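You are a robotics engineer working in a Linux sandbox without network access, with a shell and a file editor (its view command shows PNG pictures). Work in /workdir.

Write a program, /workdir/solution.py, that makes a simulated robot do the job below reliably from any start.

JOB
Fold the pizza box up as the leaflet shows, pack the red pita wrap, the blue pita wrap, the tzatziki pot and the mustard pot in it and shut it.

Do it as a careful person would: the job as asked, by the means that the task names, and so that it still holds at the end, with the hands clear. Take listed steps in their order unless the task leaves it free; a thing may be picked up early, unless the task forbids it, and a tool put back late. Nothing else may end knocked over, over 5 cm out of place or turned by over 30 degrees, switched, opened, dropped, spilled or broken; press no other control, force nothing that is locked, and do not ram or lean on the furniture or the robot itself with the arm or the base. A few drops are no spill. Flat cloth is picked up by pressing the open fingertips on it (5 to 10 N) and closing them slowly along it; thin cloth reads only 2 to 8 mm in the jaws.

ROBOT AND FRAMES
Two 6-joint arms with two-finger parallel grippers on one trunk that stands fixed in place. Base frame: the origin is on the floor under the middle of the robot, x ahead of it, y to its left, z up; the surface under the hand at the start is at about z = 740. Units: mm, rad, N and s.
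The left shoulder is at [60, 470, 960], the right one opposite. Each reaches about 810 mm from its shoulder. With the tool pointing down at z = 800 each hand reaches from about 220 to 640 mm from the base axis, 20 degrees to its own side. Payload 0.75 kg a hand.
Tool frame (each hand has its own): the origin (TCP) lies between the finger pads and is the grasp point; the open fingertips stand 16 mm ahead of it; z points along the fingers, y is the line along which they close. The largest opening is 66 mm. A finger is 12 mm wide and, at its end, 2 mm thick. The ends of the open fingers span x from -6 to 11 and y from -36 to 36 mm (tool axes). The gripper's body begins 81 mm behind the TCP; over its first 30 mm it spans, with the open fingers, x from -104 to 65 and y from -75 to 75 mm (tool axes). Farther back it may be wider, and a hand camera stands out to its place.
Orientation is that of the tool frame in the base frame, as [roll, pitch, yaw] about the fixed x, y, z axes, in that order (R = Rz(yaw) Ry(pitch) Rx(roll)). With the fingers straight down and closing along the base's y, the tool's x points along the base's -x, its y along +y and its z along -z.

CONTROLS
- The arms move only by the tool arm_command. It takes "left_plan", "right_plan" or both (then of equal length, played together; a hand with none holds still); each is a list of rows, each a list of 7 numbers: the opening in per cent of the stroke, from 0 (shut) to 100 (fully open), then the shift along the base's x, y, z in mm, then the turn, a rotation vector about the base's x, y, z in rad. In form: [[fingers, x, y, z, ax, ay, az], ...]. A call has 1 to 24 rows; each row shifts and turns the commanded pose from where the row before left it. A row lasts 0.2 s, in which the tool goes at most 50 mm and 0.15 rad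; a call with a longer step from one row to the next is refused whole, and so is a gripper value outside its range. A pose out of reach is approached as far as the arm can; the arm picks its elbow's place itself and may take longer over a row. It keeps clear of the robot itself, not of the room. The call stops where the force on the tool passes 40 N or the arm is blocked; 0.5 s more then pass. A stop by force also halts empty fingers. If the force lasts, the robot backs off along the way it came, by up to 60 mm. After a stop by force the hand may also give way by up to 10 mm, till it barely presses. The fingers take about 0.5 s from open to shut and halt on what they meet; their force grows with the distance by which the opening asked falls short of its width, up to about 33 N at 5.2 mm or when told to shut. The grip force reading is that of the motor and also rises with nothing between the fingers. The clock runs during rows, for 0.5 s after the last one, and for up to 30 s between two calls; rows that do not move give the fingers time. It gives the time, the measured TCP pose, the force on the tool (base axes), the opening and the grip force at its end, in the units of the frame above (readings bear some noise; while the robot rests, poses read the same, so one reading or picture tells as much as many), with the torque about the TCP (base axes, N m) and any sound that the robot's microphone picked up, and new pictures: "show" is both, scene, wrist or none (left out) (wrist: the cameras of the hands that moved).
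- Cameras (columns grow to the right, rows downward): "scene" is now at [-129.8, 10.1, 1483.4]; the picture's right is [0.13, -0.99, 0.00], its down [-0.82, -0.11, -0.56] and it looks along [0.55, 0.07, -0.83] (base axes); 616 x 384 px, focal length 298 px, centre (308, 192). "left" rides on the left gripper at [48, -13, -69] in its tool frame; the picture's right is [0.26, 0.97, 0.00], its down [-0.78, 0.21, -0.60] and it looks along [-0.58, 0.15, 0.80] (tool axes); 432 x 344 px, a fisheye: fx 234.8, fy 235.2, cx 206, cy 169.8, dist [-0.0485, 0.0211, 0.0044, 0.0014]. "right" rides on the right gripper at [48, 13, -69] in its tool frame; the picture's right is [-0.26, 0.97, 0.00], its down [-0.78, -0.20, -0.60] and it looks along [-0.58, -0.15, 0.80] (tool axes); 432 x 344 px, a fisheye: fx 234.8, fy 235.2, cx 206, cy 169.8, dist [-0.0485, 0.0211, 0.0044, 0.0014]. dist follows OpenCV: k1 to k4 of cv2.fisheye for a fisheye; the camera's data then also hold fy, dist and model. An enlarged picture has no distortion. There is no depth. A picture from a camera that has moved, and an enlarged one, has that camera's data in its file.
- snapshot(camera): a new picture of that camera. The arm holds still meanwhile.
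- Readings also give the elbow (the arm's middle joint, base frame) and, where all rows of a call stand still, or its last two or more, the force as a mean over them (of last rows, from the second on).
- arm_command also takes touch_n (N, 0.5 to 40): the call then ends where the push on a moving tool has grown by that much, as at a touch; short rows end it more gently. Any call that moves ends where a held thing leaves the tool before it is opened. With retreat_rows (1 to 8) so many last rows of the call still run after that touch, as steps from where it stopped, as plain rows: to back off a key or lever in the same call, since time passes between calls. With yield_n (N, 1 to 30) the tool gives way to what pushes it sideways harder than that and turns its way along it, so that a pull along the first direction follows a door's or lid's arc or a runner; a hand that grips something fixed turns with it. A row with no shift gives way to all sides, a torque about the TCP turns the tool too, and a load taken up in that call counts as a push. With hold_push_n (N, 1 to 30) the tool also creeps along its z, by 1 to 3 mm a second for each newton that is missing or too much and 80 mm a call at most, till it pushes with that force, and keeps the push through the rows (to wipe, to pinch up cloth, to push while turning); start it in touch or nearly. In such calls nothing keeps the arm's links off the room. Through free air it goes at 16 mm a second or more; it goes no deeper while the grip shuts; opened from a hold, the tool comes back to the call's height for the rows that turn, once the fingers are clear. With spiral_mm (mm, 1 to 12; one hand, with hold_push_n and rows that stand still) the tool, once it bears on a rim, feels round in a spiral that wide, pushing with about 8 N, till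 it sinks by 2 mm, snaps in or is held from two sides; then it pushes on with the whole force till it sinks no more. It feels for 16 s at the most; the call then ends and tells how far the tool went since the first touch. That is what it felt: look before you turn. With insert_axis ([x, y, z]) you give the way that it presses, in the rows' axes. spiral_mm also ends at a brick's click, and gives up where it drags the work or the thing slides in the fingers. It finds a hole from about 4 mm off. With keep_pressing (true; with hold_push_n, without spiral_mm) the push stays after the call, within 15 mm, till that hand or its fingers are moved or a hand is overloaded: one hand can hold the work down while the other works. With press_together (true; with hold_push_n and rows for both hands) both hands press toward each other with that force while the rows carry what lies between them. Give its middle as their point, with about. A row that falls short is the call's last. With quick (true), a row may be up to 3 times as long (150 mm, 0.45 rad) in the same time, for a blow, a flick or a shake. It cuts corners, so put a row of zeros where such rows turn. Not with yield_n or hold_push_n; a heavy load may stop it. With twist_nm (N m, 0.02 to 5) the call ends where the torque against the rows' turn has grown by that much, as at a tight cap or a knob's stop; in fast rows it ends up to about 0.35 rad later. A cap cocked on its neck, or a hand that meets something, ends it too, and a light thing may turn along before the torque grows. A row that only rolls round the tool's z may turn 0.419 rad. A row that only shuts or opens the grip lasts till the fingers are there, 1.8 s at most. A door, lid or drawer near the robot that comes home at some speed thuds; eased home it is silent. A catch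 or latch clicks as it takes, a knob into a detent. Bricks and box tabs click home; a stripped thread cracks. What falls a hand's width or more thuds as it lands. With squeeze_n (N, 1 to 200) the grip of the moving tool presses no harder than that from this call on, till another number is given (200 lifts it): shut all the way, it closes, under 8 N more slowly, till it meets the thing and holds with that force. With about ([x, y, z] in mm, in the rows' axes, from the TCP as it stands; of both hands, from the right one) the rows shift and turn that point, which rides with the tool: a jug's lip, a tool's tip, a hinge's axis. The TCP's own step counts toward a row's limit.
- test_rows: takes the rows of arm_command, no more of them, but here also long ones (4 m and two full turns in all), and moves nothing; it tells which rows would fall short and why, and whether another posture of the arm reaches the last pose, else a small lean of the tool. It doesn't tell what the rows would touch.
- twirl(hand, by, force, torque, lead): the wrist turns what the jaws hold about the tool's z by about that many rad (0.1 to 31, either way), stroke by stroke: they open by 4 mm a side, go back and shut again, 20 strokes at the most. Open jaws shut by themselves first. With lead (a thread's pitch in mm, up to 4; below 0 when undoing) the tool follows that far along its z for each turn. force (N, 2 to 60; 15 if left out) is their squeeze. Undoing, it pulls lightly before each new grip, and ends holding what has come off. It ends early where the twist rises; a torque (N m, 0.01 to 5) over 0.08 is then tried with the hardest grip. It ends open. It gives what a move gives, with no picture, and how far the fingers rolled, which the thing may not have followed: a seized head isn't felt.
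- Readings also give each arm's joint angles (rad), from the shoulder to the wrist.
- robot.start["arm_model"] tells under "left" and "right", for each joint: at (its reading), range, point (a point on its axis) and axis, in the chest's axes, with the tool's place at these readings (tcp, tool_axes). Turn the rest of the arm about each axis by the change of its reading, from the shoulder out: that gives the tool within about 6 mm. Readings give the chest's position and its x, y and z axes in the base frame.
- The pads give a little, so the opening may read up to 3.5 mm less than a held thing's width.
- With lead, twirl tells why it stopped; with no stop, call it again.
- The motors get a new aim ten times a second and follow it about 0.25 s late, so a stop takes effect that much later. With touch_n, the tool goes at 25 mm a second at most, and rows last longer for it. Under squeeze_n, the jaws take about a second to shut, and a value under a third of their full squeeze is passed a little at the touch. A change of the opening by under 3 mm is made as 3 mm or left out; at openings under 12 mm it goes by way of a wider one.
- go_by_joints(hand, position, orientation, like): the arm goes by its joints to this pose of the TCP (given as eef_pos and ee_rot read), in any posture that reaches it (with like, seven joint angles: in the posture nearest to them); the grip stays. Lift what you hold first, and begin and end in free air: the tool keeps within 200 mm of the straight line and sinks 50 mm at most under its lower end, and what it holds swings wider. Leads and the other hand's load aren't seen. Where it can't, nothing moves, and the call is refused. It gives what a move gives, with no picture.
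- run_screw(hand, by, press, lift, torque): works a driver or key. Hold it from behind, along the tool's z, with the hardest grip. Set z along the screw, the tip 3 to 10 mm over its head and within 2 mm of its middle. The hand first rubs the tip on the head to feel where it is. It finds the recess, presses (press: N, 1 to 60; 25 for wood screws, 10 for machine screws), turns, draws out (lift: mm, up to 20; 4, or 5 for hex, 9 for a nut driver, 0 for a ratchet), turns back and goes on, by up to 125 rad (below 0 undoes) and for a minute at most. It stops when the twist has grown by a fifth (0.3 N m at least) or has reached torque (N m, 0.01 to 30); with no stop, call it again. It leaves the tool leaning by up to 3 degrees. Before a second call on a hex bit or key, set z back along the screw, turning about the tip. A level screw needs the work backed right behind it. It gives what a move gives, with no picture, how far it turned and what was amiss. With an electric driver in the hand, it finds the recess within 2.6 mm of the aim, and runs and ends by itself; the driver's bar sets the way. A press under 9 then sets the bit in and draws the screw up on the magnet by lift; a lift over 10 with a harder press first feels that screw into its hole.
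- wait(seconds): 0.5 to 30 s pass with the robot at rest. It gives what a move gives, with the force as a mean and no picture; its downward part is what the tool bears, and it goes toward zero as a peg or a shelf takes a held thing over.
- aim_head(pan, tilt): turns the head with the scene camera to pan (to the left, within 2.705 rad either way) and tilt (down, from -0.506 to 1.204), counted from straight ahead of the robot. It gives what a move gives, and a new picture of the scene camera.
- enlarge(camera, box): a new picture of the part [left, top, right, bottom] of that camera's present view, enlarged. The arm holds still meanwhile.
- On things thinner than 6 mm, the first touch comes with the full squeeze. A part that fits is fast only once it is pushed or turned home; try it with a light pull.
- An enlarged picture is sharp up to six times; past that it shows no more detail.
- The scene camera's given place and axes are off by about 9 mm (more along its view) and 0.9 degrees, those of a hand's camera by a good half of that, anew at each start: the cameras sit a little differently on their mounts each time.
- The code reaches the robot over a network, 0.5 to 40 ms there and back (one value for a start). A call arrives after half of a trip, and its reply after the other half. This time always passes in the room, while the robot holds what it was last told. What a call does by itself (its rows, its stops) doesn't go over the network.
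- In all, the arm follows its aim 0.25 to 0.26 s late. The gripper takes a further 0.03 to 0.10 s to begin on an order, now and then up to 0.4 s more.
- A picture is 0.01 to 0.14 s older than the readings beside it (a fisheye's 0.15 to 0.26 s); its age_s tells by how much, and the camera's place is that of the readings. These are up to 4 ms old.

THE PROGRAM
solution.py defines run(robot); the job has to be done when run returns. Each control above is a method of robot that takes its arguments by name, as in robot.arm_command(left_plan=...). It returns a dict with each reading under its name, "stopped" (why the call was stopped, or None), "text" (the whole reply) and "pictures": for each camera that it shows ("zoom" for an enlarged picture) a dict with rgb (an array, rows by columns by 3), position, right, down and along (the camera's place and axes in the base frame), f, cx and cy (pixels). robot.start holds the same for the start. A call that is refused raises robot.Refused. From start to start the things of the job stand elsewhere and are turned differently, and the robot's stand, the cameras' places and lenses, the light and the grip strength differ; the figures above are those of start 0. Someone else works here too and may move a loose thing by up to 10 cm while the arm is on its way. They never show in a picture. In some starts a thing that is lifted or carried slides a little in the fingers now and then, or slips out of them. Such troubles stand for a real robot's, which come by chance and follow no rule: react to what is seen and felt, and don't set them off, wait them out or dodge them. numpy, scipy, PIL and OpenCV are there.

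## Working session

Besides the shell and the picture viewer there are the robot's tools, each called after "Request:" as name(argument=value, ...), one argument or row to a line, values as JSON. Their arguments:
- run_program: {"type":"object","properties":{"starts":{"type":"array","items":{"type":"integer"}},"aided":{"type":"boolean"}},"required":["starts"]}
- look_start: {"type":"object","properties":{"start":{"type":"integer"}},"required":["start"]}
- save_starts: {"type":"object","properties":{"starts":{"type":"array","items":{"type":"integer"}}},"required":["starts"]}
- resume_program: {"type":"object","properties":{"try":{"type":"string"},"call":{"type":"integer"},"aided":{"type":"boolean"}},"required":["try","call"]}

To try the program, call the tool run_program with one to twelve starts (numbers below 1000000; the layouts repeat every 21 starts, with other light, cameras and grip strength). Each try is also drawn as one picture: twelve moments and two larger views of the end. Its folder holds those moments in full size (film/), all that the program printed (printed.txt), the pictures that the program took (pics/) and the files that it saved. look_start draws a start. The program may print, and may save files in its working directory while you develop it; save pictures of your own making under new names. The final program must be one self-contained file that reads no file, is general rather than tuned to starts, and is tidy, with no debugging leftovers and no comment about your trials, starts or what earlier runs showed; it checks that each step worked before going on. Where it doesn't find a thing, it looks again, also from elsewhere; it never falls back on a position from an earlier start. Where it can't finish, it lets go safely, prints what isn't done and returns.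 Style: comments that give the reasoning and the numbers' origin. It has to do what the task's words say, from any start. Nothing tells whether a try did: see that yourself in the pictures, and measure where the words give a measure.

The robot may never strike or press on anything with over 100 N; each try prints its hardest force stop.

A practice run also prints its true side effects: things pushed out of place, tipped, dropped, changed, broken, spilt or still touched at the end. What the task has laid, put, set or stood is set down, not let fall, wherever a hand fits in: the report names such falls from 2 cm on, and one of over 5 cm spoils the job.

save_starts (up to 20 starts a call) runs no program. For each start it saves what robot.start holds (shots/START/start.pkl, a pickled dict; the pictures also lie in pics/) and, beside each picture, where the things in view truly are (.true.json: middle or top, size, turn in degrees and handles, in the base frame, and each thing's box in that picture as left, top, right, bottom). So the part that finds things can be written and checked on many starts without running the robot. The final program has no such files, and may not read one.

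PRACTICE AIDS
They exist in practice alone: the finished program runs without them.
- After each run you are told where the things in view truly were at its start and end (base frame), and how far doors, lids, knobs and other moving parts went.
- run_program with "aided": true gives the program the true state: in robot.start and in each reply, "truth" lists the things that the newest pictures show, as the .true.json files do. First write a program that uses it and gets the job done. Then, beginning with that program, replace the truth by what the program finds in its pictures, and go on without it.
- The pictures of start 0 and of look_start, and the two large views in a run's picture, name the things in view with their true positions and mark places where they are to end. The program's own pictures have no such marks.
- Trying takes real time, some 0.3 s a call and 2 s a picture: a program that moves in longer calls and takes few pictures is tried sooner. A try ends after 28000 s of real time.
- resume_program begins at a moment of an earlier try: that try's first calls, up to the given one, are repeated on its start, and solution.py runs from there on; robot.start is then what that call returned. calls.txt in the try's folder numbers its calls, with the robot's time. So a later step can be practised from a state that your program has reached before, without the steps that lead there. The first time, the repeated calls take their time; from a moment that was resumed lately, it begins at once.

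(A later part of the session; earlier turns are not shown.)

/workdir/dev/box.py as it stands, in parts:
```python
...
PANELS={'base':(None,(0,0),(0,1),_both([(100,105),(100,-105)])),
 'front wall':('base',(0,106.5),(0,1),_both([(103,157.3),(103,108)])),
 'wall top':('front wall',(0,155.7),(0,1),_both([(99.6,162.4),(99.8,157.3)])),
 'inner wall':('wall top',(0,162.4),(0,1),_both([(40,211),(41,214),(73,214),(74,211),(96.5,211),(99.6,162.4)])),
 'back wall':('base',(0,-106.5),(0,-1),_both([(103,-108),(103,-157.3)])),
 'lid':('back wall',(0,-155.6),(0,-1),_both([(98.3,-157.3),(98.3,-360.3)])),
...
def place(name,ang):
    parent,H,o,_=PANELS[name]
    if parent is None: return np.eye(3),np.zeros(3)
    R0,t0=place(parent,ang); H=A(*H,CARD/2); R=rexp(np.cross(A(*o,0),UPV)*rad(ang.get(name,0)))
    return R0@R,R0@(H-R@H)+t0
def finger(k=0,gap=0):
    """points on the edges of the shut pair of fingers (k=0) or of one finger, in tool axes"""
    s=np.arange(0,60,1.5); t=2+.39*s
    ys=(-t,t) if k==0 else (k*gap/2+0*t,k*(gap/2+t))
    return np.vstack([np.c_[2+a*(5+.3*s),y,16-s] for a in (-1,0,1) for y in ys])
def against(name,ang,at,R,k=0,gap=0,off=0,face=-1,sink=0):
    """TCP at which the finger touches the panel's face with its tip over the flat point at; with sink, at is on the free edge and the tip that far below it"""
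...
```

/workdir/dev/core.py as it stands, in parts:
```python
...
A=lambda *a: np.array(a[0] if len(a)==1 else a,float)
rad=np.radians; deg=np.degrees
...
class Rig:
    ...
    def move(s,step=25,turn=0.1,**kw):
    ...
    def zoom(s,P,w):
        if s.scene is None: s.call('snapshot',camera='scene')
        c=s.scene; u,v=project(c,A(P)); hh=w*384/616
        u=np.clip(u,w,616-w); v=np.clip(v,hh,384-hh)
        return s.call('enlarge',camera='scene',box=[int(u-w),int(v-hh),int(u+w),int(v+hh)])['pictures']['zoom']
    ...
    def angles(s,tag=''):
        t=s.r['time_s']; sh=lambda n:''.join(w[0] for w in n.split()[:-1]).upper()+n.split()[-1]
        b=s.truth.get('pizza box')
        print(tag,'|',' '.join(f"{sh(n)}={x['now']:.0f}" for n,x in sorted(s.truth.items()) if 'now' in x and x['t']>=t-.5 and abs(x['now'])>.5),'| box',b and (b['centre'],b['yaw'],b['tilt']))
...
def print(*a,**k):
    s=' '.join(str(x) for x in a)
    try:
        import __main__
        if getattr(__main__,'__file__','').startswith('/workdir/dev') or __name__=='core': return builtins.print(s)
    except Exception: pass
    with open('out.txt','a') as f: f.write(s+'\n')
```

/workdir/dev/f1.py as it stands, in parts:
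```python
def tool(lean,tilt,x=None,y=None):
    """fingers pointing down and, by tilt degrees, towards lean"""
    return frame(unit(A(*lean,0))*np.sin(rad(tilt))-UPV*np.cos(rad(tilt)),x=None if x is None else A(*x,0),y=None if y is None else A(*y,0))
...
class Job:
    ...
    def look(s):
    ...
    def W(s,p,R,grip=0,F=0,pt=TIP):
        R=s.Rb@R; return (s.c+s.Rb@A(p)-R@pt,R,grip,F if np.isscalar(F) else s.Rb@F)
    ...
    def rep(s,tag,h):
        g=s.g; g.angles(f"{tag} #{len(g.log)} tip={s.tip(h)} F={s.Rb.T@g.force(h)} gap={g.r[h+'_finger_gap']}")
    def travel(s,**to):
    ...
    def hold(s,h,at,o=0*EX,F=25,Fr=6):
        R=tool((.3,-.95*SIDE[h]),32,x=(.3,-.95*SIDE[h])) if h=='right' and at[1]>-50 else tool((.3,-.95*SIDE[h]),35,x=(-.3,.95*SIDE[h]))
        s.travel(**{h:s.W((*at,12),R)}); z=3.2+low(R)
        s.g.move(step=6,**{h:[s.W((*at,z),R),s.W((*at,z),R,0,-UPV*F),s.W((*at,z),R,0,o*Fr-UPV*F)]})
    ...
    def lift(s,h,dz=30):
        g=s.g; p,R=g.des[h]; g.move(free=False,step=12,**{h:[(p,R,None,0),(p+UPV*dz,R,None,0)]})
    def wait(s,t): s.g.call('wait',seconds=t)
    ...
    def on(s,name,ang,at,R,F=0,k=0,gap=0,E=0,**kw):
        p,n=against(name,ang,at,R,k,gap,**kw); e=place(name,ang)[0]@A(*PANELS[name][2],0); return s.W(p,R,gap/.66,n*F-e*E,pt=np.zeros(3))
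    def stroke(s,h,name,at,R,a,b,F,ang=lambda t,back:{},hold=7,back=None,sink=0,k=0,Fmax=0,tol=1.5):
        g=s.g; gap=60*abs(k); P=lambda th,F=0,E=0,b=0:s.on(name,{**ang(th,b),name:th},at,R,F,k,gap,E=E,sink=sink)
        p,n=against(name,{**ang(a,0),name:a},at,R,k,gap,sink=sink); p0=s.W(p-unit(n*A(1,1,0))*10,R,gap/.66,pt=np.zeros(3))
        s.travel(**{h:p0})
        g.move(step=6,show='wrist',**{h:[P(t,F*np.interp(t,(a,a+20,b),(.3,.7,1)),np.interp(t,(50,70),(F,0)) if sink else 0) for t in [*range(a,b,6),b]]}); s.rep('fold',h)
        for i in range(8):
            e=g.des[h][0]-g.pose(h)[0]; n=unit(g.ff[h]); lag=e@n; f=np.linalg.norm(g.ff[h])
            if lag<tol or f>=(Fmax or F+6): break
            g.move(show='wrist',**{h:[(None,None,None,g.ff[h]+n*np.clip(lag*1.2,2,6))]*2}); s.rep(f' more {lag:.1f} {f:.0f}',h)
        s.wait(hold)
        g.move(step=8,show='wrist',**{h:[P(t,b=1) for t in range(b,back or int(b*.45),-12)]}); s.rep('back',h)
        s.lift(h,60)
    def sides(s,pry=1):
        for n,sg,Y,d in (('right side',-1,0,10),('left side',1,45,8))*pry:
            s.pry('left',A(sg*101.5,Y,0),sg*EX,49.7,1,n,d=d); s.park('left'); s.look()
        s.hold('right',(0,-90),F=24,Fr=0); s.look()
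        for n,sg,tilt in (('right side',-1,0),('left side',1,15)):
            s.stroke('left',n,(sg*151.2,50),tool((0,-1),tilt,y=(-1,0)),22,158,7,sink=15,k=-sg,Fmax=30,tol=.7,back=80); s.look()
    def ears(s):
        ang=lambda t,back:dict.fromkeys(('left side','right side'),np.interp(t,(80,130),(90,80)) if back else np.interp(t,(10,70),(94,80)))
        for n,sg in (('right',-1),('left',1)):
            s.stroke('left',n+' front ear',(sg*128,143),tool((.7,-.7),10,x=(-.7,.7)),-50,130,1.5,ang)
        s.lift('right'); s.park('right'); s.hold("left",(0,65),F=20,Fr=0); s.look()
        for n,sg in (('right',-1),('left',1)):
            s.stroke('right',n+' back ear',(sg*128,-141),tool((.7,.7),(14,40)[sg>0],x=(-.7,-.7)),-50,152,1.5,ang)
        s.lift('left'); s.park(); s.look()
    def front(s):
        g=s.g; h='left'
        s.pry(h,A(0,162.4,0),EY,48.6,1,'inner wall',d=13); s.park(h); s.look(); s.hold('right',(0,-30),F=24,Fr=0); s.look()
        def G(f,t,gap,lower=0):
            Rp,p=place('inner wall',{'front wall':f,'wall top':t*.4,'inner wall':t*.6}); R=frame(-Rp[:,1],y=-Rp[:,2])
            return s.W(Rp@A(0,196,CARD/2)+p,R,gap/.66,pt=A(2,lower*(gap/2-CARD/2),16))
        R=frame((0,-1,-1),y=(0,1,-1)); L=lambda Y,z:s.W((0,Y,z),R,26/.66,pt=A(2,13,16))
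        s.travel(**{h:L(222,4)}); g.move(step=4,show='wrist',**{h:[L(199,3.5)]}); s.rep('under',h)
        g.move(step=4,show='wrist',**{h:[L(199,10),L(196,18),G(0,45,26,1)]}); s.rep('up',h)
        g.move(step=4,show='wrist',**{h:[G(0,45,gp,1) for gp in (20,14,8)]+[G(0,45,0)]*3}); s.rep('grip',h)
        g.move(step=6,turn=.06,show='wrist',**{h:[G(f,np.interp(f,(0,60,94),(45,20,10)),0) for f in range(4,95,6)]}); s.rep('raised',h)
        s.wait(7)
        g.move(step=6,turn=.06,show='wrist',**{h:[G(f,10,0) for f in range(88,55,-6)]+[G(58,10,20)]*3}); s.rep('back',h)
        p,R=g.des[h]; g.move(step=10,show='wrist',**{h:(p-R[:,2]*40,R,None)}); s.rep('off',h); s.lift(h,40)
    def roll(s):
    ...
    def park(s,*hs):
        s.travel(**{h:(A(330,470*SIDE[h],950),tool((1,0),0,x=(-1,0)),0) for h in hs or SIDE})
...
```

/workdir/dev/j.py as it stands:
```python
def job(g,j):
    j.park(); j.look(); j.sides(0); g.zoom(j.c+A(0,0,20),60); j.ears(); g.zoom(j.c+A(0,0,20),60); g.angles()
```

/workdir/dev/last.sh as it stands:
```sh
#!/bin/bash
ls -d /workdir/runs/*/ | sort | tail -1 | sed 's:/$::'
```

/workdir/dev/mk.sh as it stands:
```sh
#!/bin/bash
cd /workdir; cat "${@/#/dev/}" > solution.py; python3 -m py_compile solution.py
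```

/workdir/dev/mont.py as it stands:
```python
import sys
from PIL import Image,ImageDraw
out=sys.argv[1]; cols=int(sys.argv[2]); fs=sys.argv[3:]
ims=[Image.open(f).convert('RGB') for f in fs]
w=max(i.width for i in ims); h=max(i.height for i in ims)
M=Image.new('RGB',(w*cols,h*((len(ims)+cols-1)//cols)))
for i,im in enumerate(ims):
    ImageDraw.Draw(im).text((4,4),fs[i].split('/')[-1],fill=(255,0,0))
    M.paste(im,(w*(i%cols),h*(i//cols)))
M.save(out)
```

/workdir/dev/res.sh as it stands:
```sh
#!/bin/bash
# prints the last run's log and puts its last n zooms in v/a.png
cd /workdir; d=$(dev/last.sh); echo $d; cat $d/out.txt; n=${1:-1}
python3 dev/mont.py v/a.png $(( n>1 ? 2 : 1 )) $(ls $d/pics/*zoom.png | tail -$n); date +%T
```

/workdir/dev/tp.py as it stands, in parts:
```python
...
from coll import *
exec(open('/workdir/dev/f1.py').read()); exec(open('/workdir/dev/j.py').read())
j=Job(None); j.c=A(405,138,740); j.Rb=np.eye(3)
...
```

Request:
resume_program(
  try="041_start4",
  call=57,
  aided=true,
)

```text
start 4: the program ran to its end; ended at 322 s after 83 calls; force stops 0; side effects: none; picture: runs/048_start4/film.png
truly, at the start (base frame, mm): pizza box middle [421.0, 130.0, 741.0], turned 180.0 degrees; red pita wrap middle [511.0, 491.0, 757.0], turned 43.0 degrees; pizza box inside top [421.0, 128.0, 743.0], turned 180.0 degrees; blue pita wrap middle [507.0, -371.0, 757.0], turned -161.0 degrees; tzatziki pot middle [343.0, 400.0, 756.0], turned -138.0 degrees; mustard pot middle [379.0, -352.0, 756.0], turned -132.0 degrees; pizza box right back ear middle [294.0, 0.0, 741.0], turned to 0.0 degrees (shut 90.0, open 0.0); pizza box back wall middle [420.0, -2.0, 741.0], turned to -0.0 degrees (shut 90.0, open 0.0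); pizza box right lid wing middle [303.0, -130.0, 741.0], turned to 0.0 degrees (shut 90.0, open 0.0); pizza box lid middle [419.0, -128.0, 741.0], turned to 0.0 degrees (shut 90.0, open 0.0); pizza box right side middle [295.0, 130.0, 741.0], turned to 0.0 degrees (shut 90.0, open 0.0); pizza box left back ear middle [546.0, -2.0, 741.0], turned to 0.0 degrees (shut 90.0, open 0.0); pizza box left lid wing middle [536.0, -132.0, 741.0], turned to 0.0 degrees (shut 90.0, open 0.0); pizza box right front ear middle [296.0, 263.0, 741.0], turned to -0.0 degrees (shut 90.0, open 0.0); pizza box lid flap middle [418.0, -249.0, 741.0], turned to 0.0 degrees (shut 90.0, open 0.0); pizza box front wall middle [422.0, 261.0, 741.0], turned to -0.0 degrees (shut 90.0, open 0.0)
truly, at the end (base frame, mm): pizza box middle [415.0, 133.0, 742.0], turned 173.0 degrees; red pita wrap middle [511.0, 491.0, 757.0], turned 43.0 degrees; pizza box inside top [415.0, 131.0, 743.0], turned 173.0 degrees; blue pita wrap middle [507.0, -371.0, 757.0], turned -161.0 degrees; tzatziki pot middle [343.0, 400.0, 756.0], turned -138.0 degrees; mustard pot middle [379.0, -352.0, 756.0], turned -132.0 degrees; pizza box right front ear middle [330.0, 277.0, 766.0], turned to 6.3 degrees (shut 90.0, open 0.0); pizza box inner wall middle [439.0, 318.0, 742.0], turned to 1.0 degrees (shut 90.0, open 0.0); pizza box wall top middle [436.0, 291.0, 742.0], turned to -0.1 degrees (shut 90.0, open 0.0); light bulb middle [200.0, 720.0, 1060.0], turned 90.0 degrees; pizza box front wall middle [432.0, 263.0, 742.0], turned to 0.0 degrees (shut 90.0, open 0.0); pizza box lid flap middle [366.0, -243.0, 742.0], turned to 0.1 degrees (shut 90.0, open 0.0); light bulb middle [120.0, 720.0, 1060.0], turned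 90.0 degrees; pizza box left front ear middle [542.0, 249.0, 765.0], turned to -14.1 degrees (shut 90.0, open 0.0); pizza box right side middle [310.0, 147.0, 766.0], turned to 78.9 degrees (shut 90.0, open 0.0); pizza box lid middle [382.0, -122.0, 741.0], turned to 0.0 degrees (shut 90.0, open 0.0)
truly, parts that move: pizza box right back ear turns from 90 (shut) to 0 (open) degrees: 0 at the start, -36.9 to 161 on the way, 95.7 at the end; pizza box back wall turns from 90 (shut) to 0 (open) degrees: -0 at the start, -0 to 1.6 on the way, -0 at the end; pizza box right lid wing turns from 90 (shut) to 0 (open) degrees: 0 at the start, 0 to 0.1 on the way, 0.1 at the end; pizza box lid turns from 90 (shut) to 0 (open) degrees: 0 at the start, -0.5 to 0 on the way, 0 at the end; pizza box right side turns from 90 (shut) to 0 (open) degrees: 0 at the start, 0 to 148.8 on the way, 78.9 at the end; pizza box left back ear turns from 90 (shut) to 0 (open) degrees: 0 at the start, -76.6 to 148.2 on the way, 87.7 at the end; pizza box left lid wing turns from 90 (shut) to 0 (open) degrees: 0 at the start, 0 to 0.5 on the way, 0.4 at the end; pizza box right front ear turns from 90 (shut) to 0 (open) degrees: -0 at the start, -37 to 26.8 on the way, 6.3 at the end
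```

```bash
cd /workdir && dev/res.sh 2
```

```text
/workdir/runs/048_start4
fold #13 tip=[-37.3  50.3  19.7] F=[-13.4   6.6  15.9] gap=61.1 | Lside=22 RBear=-18 RFear=-18 Rside=143 | box ([408.0, 136.0, 741.0], 177.0, 0)
 more 2.3 7 #14 tip=[-37.   50.3  19.4] F=[-10.5   3.6  10.6] gap=61.1 | Lside=22 RBear=-22 RFear=-22 Rside=144 | box ([408.0, 135.0, 741.0], 177.0, 0)
 more 1.9 10 #15 tip=[-36.9  50.3  19.4] F=[-12.6   4.4  10.4] gap=61.0 | Lside=22 RBear=-22 RFear=-22 Rside=144 | box ([408.0, 135.0, 741.0], 177.0, 0)
 more 1.9 12 #16 tip=[-36.8  50.3  19.4] F=[-7.4 -0.4 11.6] gap=60.8 | Lside=22 RBear=-23 RFear=-23 Rside=144 | box ([409.0, 135.0, 741.0], 177.0, 0)
 more 1.8 14 #17 tip=[-36.5  50.5  19.1] F=[-11.4   2.5  13. ] gap=60.6 | Lside=22 RBear=-24 RFear=-24 Rside=145 | box ([409.0, 135.0, 741.0], 177.0, 0)
 more 1.5 17 #18 tip=[-36.4  50.5  19. ] F=[-9.7  0.8 12.6] gap=60.6 | Lside=22 RBear=-25 RFear=-25 Rside=145 | box ([409.0, 135.0, 741.0], 177.0, 0)
 more 1.3 19 #19 tip=[-36.2  50.6  18.7] F=[-7.8  0.  13.8] gap=60.6 | Lside=22 RBear=-26 RFear=-26 Rside=146 | box ([409.0, 135.0, 741.0], 177.0, 0)
 more 1.0 21 #20 tip=[-35.9  50.5  18.2] F=[-6.7 -1.5 15.6] gap=61.0 | Lside=22 RBear=-28 RFear=-28 Rside=147 | box ([409.0, 135.0, 741.0], 177.0, 0)
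back #22 tip=[-75.9  50.1  35.3] F=[ 3.7 -3.6 -3. ] gap=59.5 | Lside=22 RBear=-18 RFear=-18 Rside=88 | box ([409.0, 135.0, 741.0], 177.0, 0)
fold #28 tip=[38.6 47.  25. ] F=[ 9.6 -0.6  7.4] gap=60.5 | LBear=-6 LFear=-6 Lside=138 RBear=-18 Rside=88 | box ([405.0, 136.0, 741.0], 178.0, 0)
 more 6.3 7 #29 tip=[37.2 47.  23.8] F=[11.3 -3.8  7.9] gap=61.0 | LBear=-12 LFear=-12 Lside=140 RBear=-18 Rside=88 | box ([405.0, 136.0, 741.0], 178.0, 0)
 more 4.7 13 #30 tip=[35.5 47.4 22.5] F=[12.  -3.3 11.7] gap=61.1 | LBear=-18 LFear=-18 Lside=143 RBear=-18 Rside=88 | box ([404.0, 136.0, 741.0], 178.0, 0)
 more 3.0 19 #31 tip=[33.6 47.8 21.2] F=[13.  -3.8 11.9] gap=61.3 | LBear=-26 LFear=-26 Lside=146 RBear=-18 Rside=88 | box ([404.0, 136.0, 741.0], 178.0, 0)
 more 1.2 22 #32 tip=[31.9 47.7 19.7] F=[15.4 -4.7 14.5] gap=61.4 | LBear=-36 LFear=-36 Lside=149 RBear=-18 Rside=88 | box ([403.0, 136.0, 741.0], 178.0, 0)
back #34 tip=[77.8 45.9 36.2] F=[-6.3  3.1  0.3] gap=59.5 | LBear=-42 LFear=-42 Lside=95 RBear=-18 Rside=88 | box ([401.0, 137.0, 741.0], 179.0, 0)
fold #42 tip=[-72.   86.5  32.2] F=[-5.1  2.7  2.3] gap=0.0 | Iwall=1 LBear=-42 Lside=95 RBear=-18 RFear=4 Rside=110 | box ([418.0, 131.0, 742.0], 173.0, 0)
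back #44 tip=[-68.9 128.   27. ] F=[ 3.8 -4.  -2.4] gap=0.0 | Iwall=1 LBear=-42 Lside=95 RBear=-18 RFear=5 Rside=106 | box ([418.0, 131.0, 741.0], 173.0, 0)
   travel [1.4 0.8 2.8] [ 7.5  0.7 13.8]
fold #49 tip=[62.5 82.  18. ] F=[-5.2  2.9  1.1] gap=0.0 | Iwall=1 LBear=-42 LFear=-14 Lside=95 RBear=-18 RFear=6 Rside=89 | box ([418.0, 131.0, 741.0], 172.0, 0)
 more 2.3 1 #50 tip=[62.7 80.7 18.2] F=[-1.5 -0.  -1.4] gap=0.0 | Iwall=1 LBear=-42 LFear=-14 Lside=95 RBear=-18 RFear=6 Rside=89 | box ([418.0, 131.0, 741.0], 172.0, 0)
back #52 tip=[ 58.  128.2  11.4] F=[-4.5  1.2  0.4] gap=0.0 | Iwall=1 LBear=-42 LFear=-14 Lside=95 RBear=-18 RFear=6 Rside=89 | box ([417.0, 131.0, 741.0], 172.0, 0)
fold #65 tip=[-75.6 -77.4  33.3] F=[ -2.2 -10.1   2.8] gap=0.0 | Iwall=1 LFear=-14 Lside=95 RBear=160 RFear=6 Rside=85 | box ([416.0, 133.0, 741.0], 173.0, 0)
 more 2.2 2 #66 tip=[-79.3 -75.5  33.4] F=[1.8 2.2 0.3] gap=0.0 | Iwall=1 LFear=-14 Lside=95 RBear=161 RFear=6 Rside=80 | box ([416.0, 133.0, 741.0], 173.0, 0)
back #68 tip=[ -64.  -122.1   27.6] F=[ 2.3  7.3 -1.9] gap=0.0 | Iwall=1 LFear=-14 Lside=95 RBear=96 RFear=6 Rside=79 | box ([415.0, 133.0, 741.0], 172.0, 0)
   travel [ 2.6 -0.9 -0.2] [ 2.4 -1.8  1.6]
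fold #73 tip=[ 81.1 -73.5  29.7] F=[-5.3 -8.3  1.3] gap=0.0 | Iwall=1 LBear=144 LFear=-14 Lside=85 RBear=96 RFear=6 Rside=79 | box ([415.0, 133.0, 741.0], 172.0, 0)
 more 2.6 2 #74 tip=[ 84.4 -72.6  32. ] F=[-1.  -0.7 -0.3] gap=0.0 | Iwall=1 LBear=147 LFear=-14 Lside=84 RBear=96 RFear=6 Rside=79 | box ([415.0, 133.0, 741.0], 172.0, 0)
back #76 tip=[  62.7 -114.4   26.3] F=[ 3.4  5.9 -4.3] gap=0.0 | Iwall=1 LBear=88 LFear=-14 Lside=84 RBear=96 RFear=6 Rside=79 | box ([415.0, 133.0, 741.0], 173.0, 0)
 | Iwall=1 LFear=-14 RFear=6 Rside=79 | box ([415.0, 133.0, 742.0], 173.0, 0)
00:54:58
```

```bash
cd /workdir && python3 - <<'EOF'
s=open('dev/f1.py').read()
a=s.index("    def ears("); b=s.index("    def front(")
s=s[:a]+'''    def ear(s,h,sg,e,lean,tilt,flip,b,gap=56):
        g=s.g; n=('right','left')[sg>0]; name=n+(' back ear',' front ear')[e>0]; side=n+' side'
        def P(a,w,F=0):
            ang={side:w,name:a}; Rp,t=place(side,ang); poly=A(PANELS[side][3])
            for psi in rad(np.arange(60,-70,-1.)):
                d=A(sg*np.sin(psi),e*np.cos(psi)); R=tool(lean,tilt,y=flip*d)
                p,nn=against(name,ang,(sg*127,e*144),R,flip,gap); f=(p+finger(-flip,gap)@R.T-t)@Rp
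                m=sg*f[:,0]<151.2
                if f[m,2].min()<CARD: break
            return s.W(p,R,gap/.66,nn*F,pt=np.zeros(3))
        s.travel(**{h:P(-62,104)})
        g.move(step=6,show='wrist',**{h:[P(a,np.interp(a,(-62,-20),(104,84)),1.5) for a in range(-54,31,12)]}); s.rep('ear',h)
        g.move(step=6,show='wrist',**{h:[P(a,84,1.5) for a in [*range(40,b,10),b]]}); s.rep('ear',h)
        s.wait(7)
        g.move(step=8,show='wrist',**{h:[P(a,np.interp(a,(60,110),(96,86))) for a in range(b,60,-12)]}); s.rep('back',h)
        s.lift(h,60)
    def ears(s):
        for sg in (-1,1): s.ear('left',sg,1,(1,0),8,1,138); s.look()
        s.lift('right'); s.hold("right",(0,-290),F=24,Fr=0); s.look()
        s.ear('left',-1,-1,(1,0),8,-1,152); s.look(); s.ear('left',1,-1,(.9,-.4),30,-1,152)
        s.lift('right'); s.park(); s.look()
'''+s[b:]
s=s.replace("22,158,7,sink=15,k=-sg,Fmax=30,tol=.7,back=80","22,163,14,sink=15,k=-sg,Fmax=30,tol=.7,back=80")
s=s.replace("F*np.interp(t,(a,a+20,b),(.3,.7,1)),np.interp(t,(50,70),(F,0)) if sink else 0)","np.interp(t,(a,a+20,130,b),(1.5,3.5,5,F)),np.interp(t,(50,70),(5,0)) if sink else 0)")
open('dev/f1.py','w').write(s)
EOF
dev/mk.sh core.py box.py f1.py j.py; time python3 dev/mock.py | tail -20
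```

```text
    fold #0 tip=[-28.5  50.   16.4] F=[  4.1 clear 43.5 cam d405
    back #0 tip=[-72.5  50.   36.3] F=[0. 0. clear 43.7 cam d405
    fold #0 tip=[28.5 46.4 17.7] F=[ -4.1    clear 49.7 cam d405
    back #0 tip=[72.5 46.  36.3] F=[0. 0. 0. clear 78.2 cam d405
    ear #0 tip=[-91.5 115.8  28.3] F=[ 1.3 - clear 71.2 cam d405
    ear #0 tip=[-79.   51.8  29.3] F=[-1.1 - clear 49.9 d405 d405
    back #0 tip=[-70.5  98.   23.3] F=[0. 0. clear 52.7 d405 d405
    ear #0 tip=[ 97.9 119.2  27.4] F=[-1.3 - clear 68.8 bar d405
    ear #0 tip=[85.1 49.7 31.6] F=[ 1.1 -1.  clear 54.1 bar d405
    back #0 tip=[ 75.9 102.9  25.6] F=[0. 0. clear 52.2 bar d405
    ear #0 tip=[ -91.5 -115.8   28.3] F=[1.3 clear 59.2 d405 d405
    ear #0 tip=[-81.5 -45.3  29.1] F=[-1.3   clear 85.1 bar d405
    back #0 tip=[-70.4 -96.9  23.4] F=[0. 0. clear 92.9 bar d405
    ear #0 tip=[ 103.5 -128.3   16.8] F=[-1. clear 85.2 bar d405
    ear #0 tip=[ 89.9 -42.9  27.7] F=[ 1.3   clear 86.1 bar d405
    back #0 tip=[  81.1 -111.6   24.9] F=[0. clear 92.2 bar d405
     clear 89.5 bar d405
    end clear 99
real	0m7.292s
user	0m7.286s
sys	0m0.127s
```

Request:
resume_program(
  try="041_start4",
  call=57,
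  aided=true,
)

```text
start 4: the program ran to its end; ended at 306 s after 74 calls; force stops 0; side effects: none; picture: runs/049_start4/film.png
truly, at the start (base frame, mm): pizza box middle [421.0, 130.0, 741.0], turned 180.0 degrees; red pita wrap middle [511.0, 491.0, 757.0], turned 43.0 degrees; pizza box inside top [421.0, 128.0, 743.0], turned 180.0 degrees; blue pita wrap middle [507.0, -371.0, 757.0], turned -161.0 degrees; tzatziki pot middle [343.0, 400.0, 756.0], turned -138.0 degrees; mustard pot middle [379.0, -352.0, 756.0], turned -132.0 degrees; pizza box right back ear middle [294.0, 0.0, 741.0], turned to 0.0 degrees (shut 90.0, open 0.0); pizza box back wall middle [420.0, -2.0, 741.0], turned to -0.0 degrees (shut 90.0, open 0.0); pizza box right lid wing middle [303.0, -130.0, 741.0], turned to 0.0 degrees (shut 90.0, open 0.0); pizza box lid middle [419.0, -128.0, 741.0], turned to 0.0 degrees (shut 90.0, open 0.0); pizza box right side middle [295.0, 130.0, 741.0], turned to 0.0 degrees (shut 90.0, open 0.0); pizza box left back ear middle [546.0, -2.0, 741.0], turned to 0.0 degrees (shut 90.0, open 0.0); pizza box left lid wing middle [536.0, -132.0, 741.0], turned to 0.0 degrees (shut 90.0, open 0.0); pizza box right front ear middle [296.0, 263.0, 741.0], turned to -0.0 degrees (shut 90.0, open 0.0); pizza box lid flap middle [418.0, -249.0, 741.0], turned to 0.0 degrees (shut 90.0, open 0.0); pizza box front wall middle [422.0, 261.0, 741.0], turned to -0.0 degrees (shut 90.0, open 0.0)
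truly, at the end (base frame, mm): pizza box middle [401.0, 135.0, 742.0], turned 179.0 degrees; red pita wrap middle [511.0, 491.0, 757.0], turned 43.0 degrees; pizza box inside top [401.0, 134.0, 743.0], turned 179.0 degrees; blue pita wrap middle [507.0, -371.0, 757.0], turned -161.0 degrees; tzatziki pot middle [343.0, 400.0, 756.0], turned -138.0 degrees; mustard pot middle [379.0, -352.0, 756.0], turned -132.0 degrees; pizza box inner wall middle [404.0, 322.0, 742.0], turned to -0.0 degrees (shut 90.0, open 0.0); pizza box wall top middle [403.0, 295.0, 742.0], turned to -0.0 degrees (shut 90.0, open 0.0); pizza box right front ear middle [327.0, 246.0, 769.0], turned to 76.6 degrees (shut 90.0, open 0.0); pizza box front wall middle [403.0, 267.0, 742.0], turned to 0.3 degrees (shut 90.0, open 0.0); light bulb middle [200.0, 720.0, 1060.0], turned 90.0 degrees; pizza box lid flap middle [396.0, -243.0, 742.0], turned to 0.1 degrees (shut 90.0, open 0.0); pizza box left front ear middle [480.0, 242.0, 770.0], turned to 80.7 degrees (shut 90.0, open 0.0); light bulb middle [120.0, 720.0, 1060.0], turned 90.0 degrees; pizza box right side middle [297.0, 137.0, 766.0], turned to 83.3 degrees (shut 90.0, open 0.0); pizza box right lid wing middle [282.0, -124.0, 742.0], turned to 0.1 degrees (shut 90.0, open 0.0)
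truly, parts that move: pizza box right back ear turns from 90 (shut) to 0 (open) degrees: 0 at the start, -68.9 to 147.9 on the way, 86.5 at the end; pizza box back wall turns from 90 (shut) to 0 (open) degrees: -0 at the start, -0 to 0.4 on the way, -0 at the end; pizza box right lid wing turns from 90 (shut) to 0 (open) degrees: 0 at the start, 0 to 0.1 on the way, 0.1 at the end; pizza box lid turns from 90 (shut) to 0 (open) degrees: 0 at the start, -0.5 to 0 on the way, 0 at the end; pizza box right side turns from 90 (shut) to 0 (open) degrees: 0 at the start, 0 to 157.9 on the way, 83.3 at the end; pizza box left back ear turns from 90 (shut) to 0 (open) degrees: 0 at the start, -78.8 to 149.1 on the way, 88.1 at the end; pizza box left lid wing turns from 90 (shut) to 0 (open) degrees: 0 at the start, 0 to 0.5 on the way, 0.4 at the end; pizza box right front ear turns from 90 (shut) to 0 (open) degrees: -0 at the start, -69 to 131 on the way, 76.6 at the end
```

```bash
cd /workdir && dev/res.sh 2
```

```text
/workdir/runs/049_start4
fold #13 tip=[-37.5  50.   16.6] F=[-19.8   9.2  26.7] gap=62.1 | Lside=22 RBear=-34 RFear=-34 Rside=149 | box ([406.0, 136.0, 741.0], 178.0, 0)
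 more 2.7 14 #14 tip=[-37.1  50.1  14.7] F=[-10.5   1.   12. ] gap=60.8 | Lside=22 RBear=-55 RFear=-55 Rside=154 | box ([406.0, 136.0, 741.0], 178.0, 0)
 more 0.8 17 #15 tip=[-36.4  50.2  14.1] F=[-8.1  0.4 11.9] gap=61.0 | Lside=22 RBear=-61 RFear=-61 Rside=156 | box ([406.0, 136.0, 741.0], 178.0, 0)
back #17 tip=[-71.7  49.8  35. ] F=[ 4.1 -3.6 -3. ] gap=59.5 | Lside=22 RBear=-38 RFear=-38 Rside=94 | box ([406.0, 136.0, 741.0], 178.0, 0)
fold #23 tip=[35.8 47.5 23. ] F=[13.9 -2.4  7.7] gap=61.1 | LBear=-16 LFear=-16 Lside=142 RBear=-38 Rside=94 | box ([402.0, 137.0, 741.0], 179.0, 0)
 more 7.0 14 #24 tip=[33.4 48.  21.1] F=[15.1 -3.4 14. ] gap=61.4 | LBear=-25 LFear=-25 Lside=146 RBear=-38 Rside=94 | box ([401.0, 137.0, 741.0], 179.0, 0)
 more 4.5 20 #25 tip=[31.8 48.4 20. ] F=[13.  -4.6 16.7] gap=61.4 | LBear=-33 LFear=-33 Lside=148 RBear=-38 Rside=94 | box ([400.0, 137.0, 741.0], 180.0, 0)
 more 3.0 25 #26 tip=[27.8 49.2 16.1] F=[14.4 -4.6 15.2] gap=61.4 | LBear=-58 LFear=-58 Lside=156 RBear=-38 Rside=94 | box ([399.0, 137.0, 741.0], 180.0, 0)
back #28 tip=[72.9 45.7 36.7] F=[-5.6  2.4  0.3] gap=59.5 | LBear=-44 LFear=-44 Lside=96 RBear=-38 Rside=94 | box ([398.0, 138.0, 741.0], -180.0, 0)
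ear #34 tip=[-90.3 116.9  28.9] F=[-3.   2.8  0.7] gap=55.7 | LBear=-44 Lside=96 RBear=-38 RFear=25 Rside=90 | box ([398.0, 138.0, 741.0], -180.0, 0)
ear #35 tip=[-79.   53.9  29.3] F=[-3.2  5.5  2.3] gap=55.8 | LBear=-44 Lside=96 RBear=-38 RFear=129 Rside=87 | box ([398.0, 138.0, 741.0], -180.0, 0)
back #37 tip=[-70.1  98.7  22.7] F=[ 3.1 -4.  -2.3] gap=55.7 | LBear=-44 Lside=96 RBear=-38 RFear=77 Rside=87 | box ([398.0, 138.0, 741.0], -180.0, 0)
ear #42 tip=[ 95.5 117.6  24.2] F=[ 6.9 -2.9 -2.1] gap=55.7 | LBear=-44 LFear=26 Lside=84 RBear=-38 Rside=87 | box ([398.0, 138.0, 741.0], -180.0, 0)
ear #43 tip=[83.8 51.1 30.9] F=[-6.5  6.4  3.3] gap=55.5 | LBear=-44 LFear=137 Lside=83 RBear=-38 Rside=87 | box ([398.0, 137.0, 741.0], -180.0, 0)
back #45 tip=[ 75.1 101.5  24.5] F=[ 4.8 -3.6 -2.7] gap=55.7 | LBear=-44 LFear=81 Lside=83 RBear=-38 RFear=77 Rside=87 | box ([398.0, 137.0, 741.0], -180.0, 0)
ear #55 tip=[ -90.4 -113.7   27.7] F=[ 0.6 -1.1 -2.5] gap=55.7 | LBear=-44 Lside=83 RBear=29 RFear=77 Rside=88 | box ([398.0, 137.0, 741.0], -180.0, 0)
ear #56 tip=[-82.1 -44.2  27.1] F=[ 3.  -5.8 -2.5] gap=55.8 | Lside=83 RBear=148 RFear=77 Rside=85 | box ([398.0, 137.0, 741.0], -180.0, 0)
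back #58 tip=[-70.4 -94.9  22.9] F=[-2.6  5.8  1.2] gap=55.7 | LBear=-44 Lside=83 RBear=87 RFear=77 Rside=83 | box ([398.0, 137.0, 741.0], -180.0, 0)
   travel [1.1 1.  0.8] [-1.6  4.  -4.6]
ear #63 tip=[ 104.1 -135.    22.1] F=[ 4.9 -7.8 -0.9] gap=55.8 | LBear=8 LFear=81 Lside=83 RBear=86 Rside=83 | box ([402.0, 136.0, 741.0], 179.0, 0)
ear #65 tip=[ 90.6 -46.8  28.4] F=[ 3.  -4.1 -0.2] gap=55.7 | LBear=148 LFear=81 Lside=81 RBear=86 Rside=83 | box ([402.0, 136.0, 741.0], 179.0, 0)
back #67 tip=[  82.3 -115.5   27.7] F=[-4.1  5.8  2.1] gap=55.7 | LBear=88 LFear=81 Lside=81 RBear=86 Rside=83 | box ([402.0, 136.0, 741.0], 179.0, 0)
 | LFear=81 RFear=77 Rside=83 | box ([401.0, 135.0, 742.0], 179.0, 0)
01:00:55
```

```bash
cd /workdir && python3 - <<'EOF'
s=open('dev/f1.py').read()
b=s.index("    def front(")
s=s[:b]+'''    def nudge(s,h='left'):
        g=s.g
        for n,sg,tilt in (('right side',-1,0),('left side',1,15)):
            R=tool((0,-1),tilt,y=(-1,0)); P=lambda th,F=0:s.on(n,{n:th},(sg*151.2,60),R,F,-sg,60,sink=15)
            s.travel(**{h:P(68)}); g.move(step=4,show='wrist',**{h:[P(80),P(95,3),P(95,3),P(95,3)]}); s.rep('nudge',h)
            g.move(step=4,show='wrist',**{h:[P(80)]}); s.rep('back',h); s.lift(h,60)
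'''+s[b:]
s=s.replace("s.hold('right',(0,-30),F=24,Fr=0); s.look()\n","s.hold('right',(0,-30),F=24,Fr=0); s.look(); s.nudge(); s.look()\n")
open('dev/f1.py','w').write(s)
EOF
cat > dev/j.py <<'EOF'
def job(g,j):
    j.park(); j.look(); j.front(); g.zoom(j.c+A(0,0,20),60); j.roll(); g.zoom(j.c+A(0,0,20),60); g.angles()
EOF
dev/mk.sh core.py box.py f1.py j.py; python3 dev/mock.py | tail -20; tail -3 runs/049_start4/calls.txt | cut -c1-200
```

```text
    nudge #0 tip=[-70.1  60.   36.4] F=[ 3.  clear 32.3 cam bar
    back #0 tip=[-81.7  60.   35.3] F=[0. 0. clear 33.8 cam bar
    nudge #0 tip=[70.2 56.  36.4] F=[-3.   0 clear 33.8 cam bar
    back #0 tip=[81.7 56.  35.3] F=[0. 0. 0. clear 72.7 bar cam
    under #0 tip=[  0.  189.8  12.7] F=[0. 0 clear 72.7 bar cam
    up #0 tip=[  0.  177.8  35.5] F=[0. 0. 0 clear 99
    grip #0 tip=[  0.  185.8  27.4] F=[0. 0. clear 99
    raised #0 tip=[ 0.  94.  89.9] F=[0. 0.  clear 41.4 bar cam
    back #0 tip=[  0.  148.3  80.4] F=[0. 0. clear 60.6 bar cam
    off #0 tip=[  0.  163.3 117.5] F=[0. 0.  clear 99
    wall #0 tip=[  0.  109.8  79.4] F=[ 0.   clear 99
    flat #0 tip=[ 0.  91.4 47.2] F=[ 0.   1. clear 43.0 bar cam
    down #0 tip=[ 0.  95.4 22.5] F=[ 0.   2. clear 37.6 bar cam
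    pinch #0 tip=[  0.  104.1  15.2] F=[0. 0 clear 43.7 bar cam
[]
    open #0 tip=[  0.  104.1  15.2] F=[0. 0. clear 50.5 bar cam
     clear 50.5 bar cam
    end clear 99
129 305.8 s arm_command
130 305.9 s enlarge
131 305.9 s enlarge
```

Request:
resume_program(
  try="049_start4",
  call=130,
  aided=true,
)

```text
start 4: the program ran to its end; ended at 451 s after 73 calls; force stops 0; side effects: none; picture: runs/050_start4/film.png
truly, at the start (base frame, mm): pizza box middle [421.0, 130.0, 741.0], turned 180.0 degrees; red pita wrap middle [511.0, 491.0, 757.0], turned 43.0 degrees; pizza box inside top [421.0, 128.0, 743.0], turned 180.0 degrees; blue pita wrap middle [507.0, -371.0, 757.0], turned -161.0 degrees; tzatziki pot middle [343.0, 400.0, 756.0], turned -138.0 degrees; mustard pot middle [379.0, -352.0, 756.0], turned -132.0 degrees; pizza box right back ear middle [294.0, 0.0, 741.0], turned to 0.0 degrees (shut 90.0, open 0.0); pizza box back wall middle [420.0, -2.0, 741.0], turned to -0.0 degrees (shut 90.0, open 0.0); pizza box right lid wing middle [303.0, -130.0, 741.0], turned to 0.0 degrees (shut 90.0, open 0.0); pizza box lid middle [419.0, -128.0, 741.0], turned to 0.0 degrees (shut 90.0, open 0.0); pizza box right side middle [295.0, 130.0, 741.0], turned to 0.0 degrees (shut 90.0, open 0.0); pizza box left back ear middle [546.0, -2.0, 741.0], turned to 0.0 degrees (shut 90.0, open 0.0); pizza box left lid wing middle [536.0, -132.0, 741.0], turned to 0.0 degrees (shut 90.0, open 0.0); pizza box right front ear middle [296.0, 263.0, 741.0], turned to -0.0 degrees (shut 90.0, open 0.0); pizza box lid flap middle [418.0, -249.0, 741.0], turned to 0.0 degrees (shut 90.0, open 0.0); pizza box front wall middle [422.0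, 261.0, 741.0], turned to -0.0 degrees (shut 90.0, open 0.0)
truly, at the end (base frame, mm): pizza box middle [401.0, 132.0, 741.0], turned 179.0 degrees; red pita wrap middle [511.0, 491.0, 757.0], turned 43.0 degrees; pizza box inside top [401.0, 130.0, 743.0], turned 179.0 degrees; blue pita wrap middle [507.0, -371.0, 757.0], turned -161.0 degrees; tzatziki pot middle [343.0, 400.0, 756.0], turned -138.0 degrees; mustard pot middle [379.0, -352.0, 756.0], turned -132.0 degrees; pizza box wall top middle [403.0, 268.0, 783.0], turned to 54.1 degrees (shut 90.0, open 0.0); pizza box inner wall middle [403.0, 249.0, 801.0], turned to 35.7 degrees (shut 90.0, open 0.0); pizza box front wall middle [403.0, 254.0, 761.0], turned to 51.1 degrees (shut 90.0, open 0.0); pizza box right front ear middle [330.0, 238.0, 766.0], turned to 87.3 degrees (shut 90.0, open 0.0); light bulb middle [200.0, 720.0, 1060.0], turned 90.0 degrees; pizza box lid flap middle [396.0, -247.0, 742.0], turned to 0.1 degrees (shut 90.0, open 0.0); pizza box left front ear middle [475.0, 236.0, 766.0], turned to 87.3 degrees (shut 90.0, open 0.0); light bulb middle [120.0, 720.0, 1060.0], turned 90.0 degrees; pizza box right side middle [300.0, 133.0, 766.0], turned to 90.0 degrees (shut 90.0, open 0.0); pizza box right lid wing middle [282.0, -127.0, 742.0], turned to 0.1 degrees (shut 90.0, open 0.0)
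truly, parts that move: pizza box right back ear turns from 90 (shut) to 0 (open) degrees: 0 at the start, -68.9 to 147.9 on the way, 86.4 at the end; pizza box back wall turns from 90 (shut) to 0 (open) degrees: -0 at the start, -0 to 0.5 on the way, 0 at the end; pizza box right lid wing turns from 90 (shut) to 0 (open) degrees: 0 at the start, 0 to 0.1 on the way, 0.1 at the end; pizza box lid turns from 90 (shut) to 0 (open) degrees: 0 at the start, -0.5 to 0 on the way, -0 at the end; pizza box right side turns from 90 (shut) to 0 (open) degrees: 0 at the start, 0 to 157.9 on the way, 90 at the end; pizza box left back ear turns from 90 (shut) to 0 (open) degrees: 0 at the start, -78.8 to 149.1 on the way, 88 at the end; pizza box left lid wing turns from 90 (shut) to 0 (open) degrees: 0 at the start, 0 to 0.5 on the way, 0.4 at the end; pizza box right front ear turns from 90 (shut) to 0 (open) degrees: -0 at the start, -69 to 131 on the way, 87.3 at the end
```

```bash
cd /workdir && dev/res.sh 2
```

```text
/workdir/runs/050_start4
inner wall: zo=-0.9 zi=2.0 out=8.5 7.7/0.1 3.9/0.2 -4.2/0.7 | seat d=17 g=61.1 -0.3/-0.3 [22: 15 g=59.2 d=17 F=24] rest -1 | seat d=17 g=60.8 0.5/-0.4 [38: 15 g=57.1 d=17 F=28] rest -1 -1.3 [403.0, 134.0, 742.0]
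nudge #36 tip=[-73.9  60.3  35.5] F=[-6.2  0.6 -2.5] gap=60.5 | Iwall=-1 LBear=88 LFear=81 Lside=81 RBear=86 RFear=76 Rside=92 Wtop=14 | box ([403.0, 133.0, 741.0], 179.0, 0)
back #37 tip=[-81.8  61.   34.5] F=[ 3.6 -3.1 -3.4] gap=59.5 | Iwall=-1 LBear=88 LFear=81 Lside=81 RBear=86 RFear=76 Rside=92 Wtop=14 | box ([403.0, 133.0, 741.0], 179.0, 0)
nudge #41 tip=[69.2 55.2 32.2] F=[ 6.8 -2.7  0.7] gap=59.8 | Iwall=-1 LBear=88 LFear=81 Lside=92 RBear=86 RFear=76 Rside=92 Wtop=14 | box ([402.0, 133.0, 741.0], 179.0, 0)
back #42 tip=[79.9 56.  33.3] F=[-5.6  2.8  1.6] gap=59.5 | Iwall=-1 LBear=88 LFear=81 Lside=92 RBear=86 RFear=76 Rside=92 Wtop=14 | box ([402.0, 133.0, 741.0], 179.0, 0)
under #48 tip=[  0.2 190.3  12.5] F=[ 2.4  0.5 -0.1] gap=25.8 | Iwall=-1 LBear=88 LFear=81 Lside=92 RBear=86 RFear=76 Rside=92 Wtop=14 | box ([402.0, 132.0, 741.0], 179.0, 0)
up #49 tip=[ -0.1 179.6  34.1] F=[ 4.5  2.9 -4.5] gap=25.9 | Fwall=8 Iwall=4 LBear=88 LFear=81 Lside=91 RBear=86 RFear=77 Rside=90 Wtop=22 | box ([402.0, 132.0, 741.0], 179.0, 0)
grip #50 tip=[ -0.3 182.3  29.3] F=[-2.2 -3.9  3.3] gap=1.9 | Fwall=7 Iwall=9 LBear=88 LFear=81 Lside=91 RBear=86 RFear=77 Rside=90 Wtop=27 | box ([402.0, 132.0, 741.0], 179.0, 0)
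raised #52 tip=[-1.9 99.6 84.9] F=[-4.2  7.1 -8. ] gap=1.8 | Fwall=87 Iwall=1 LBear=88 LFear=89 Lside=87 RBear=86 RFear=89 Rside=84 Wtop=17 | box ([401.0, 133.0, 742.0], 179.0, 0)
back #54 tip=[ -1.  148.8  75.4] F=[ 3.6 -1.7 -0.9] gap=19.8 | Fwall=50 LBear=88 LFear=84 Lside=87 RBear=86 RFear=82 Rside=84 Wtop=13 | box ([401.0, 132.0, 741.0], 179.0, 0)
off #55 tip=[ -1.5 163.3 116.2] F=[-1.3 -0.8 -4.1] gap=19.8 | Fwall=49 LBear=88 LFear=84 Lside=87 RBear=86 RFear=82 Rside=84 Wtop=14 | box ([401.0, 132.0, 741.0], 179.0, 0)
wall #61 tip=[ -1.7 110.8  77.9] F=[-3.9  4.7  2. ] gap=49.4 | Fwall=90 Iwall=6 LBear=88 LFear=90 Lside=87 RBear=86 RFear=92 Rside=84 Wtop=26 | box ([401.0, 132.0, 741.0], 179.0, 0)
flat #62 tip=[-2.3 94.5 43.8] F=[ 1.9 -1.8  4.2] gap=50.1 | Fwall=87 Iwall=12 LBear=88 LFear=89 Lside=89 RBear=86 RFear=90 Rside=89 Wtop=94 | box ([401.0, 132.0, 741.0], 179.0, 0)
down #63 tip=[-0.5 95.7 23.7] F=[ 0.4 -2.9  6.9] gap=29.4 | Fwall=89 Iwall=47 LBear=88 LFear=90 Lside=90 RBear=86 RFear=90 Rside=90 Wtop=97 | box ([401.0, 132.0, 741.0], 179.0, 0)
pinch #64 tip=[ 0.  99.  22.1] F=[-2.  -2.8 19.5] gap=18.6 | Fwall=89 Iwall=65 LBear=88 LFear=90 Lside=90 RBear=86 RFear=90 Rside=90 Wtop=95 | box ([401.0, 132.0, 741.0], 179.0, 0)
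[]
open #66 tip=[-0.  97.5 22.7] F=[ 1.2 -3.   1.5] gap=26.6 | Fwall=88 Iwall=59 LBear=88 LFear=90 Lside=90 RBear=86 RFear=90 Rside=90 Wtop=92 | box ([401.0, 132.0, 741.0], 179.0, 0)
 | Fwall=51 Iwall=36 LFear=87 RFear=87 Rside=90 Wtop=54 | box ([401.0, 132.0, 741.0], 179.0, 0)
01:07:14
```

```bash
cd /workdir && d=runs/050_start4; ls $d/pics | tail -14; python3 - <<'EOF'
import cv2,glob
f=sorted(glob.glob('/workdir/runs/050_start4/pics/*_left.png'))[-4:-1]
im=[cv2.resize(cv2.imread(x),None,fx=1.5,fy=1.5,interpolation=cv2.INTER_CUBIC) for x in f[1:]]
z=cv2.imread(sorted(glob.glob('/workdir/runs/050_start4/pics/*_zoom.png'))[-1])
import numpy as np
top=np.hstack(im); z=cv2.resize(z,(top.shape[1]*2//3,top.shape[1]*2//3*384//616)); b=np.zeros((z.shape[0],top.shape[1],3),np.uint8); b[:,:z.shape[1]]=z
cv2.imwrite('/workdir/v/a.png',np.vstack([top,b])); print(f)
EOF
```

```text
233_left.json
233_left.png
234_left.json
234_left.png
235_left.json
235_left.png
236_left.json
236_left.png
239_left.json
239_left.png
245_zoom.json
245_zoom.png
246_zoom.json
246_zoom.png
['/workdir/runs/050_start4/pics/234_left.png', '/workdir/runs/050_start4/pics/235_left.png', '/workdir/runs/050_start4/pics/236_left.png']
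```

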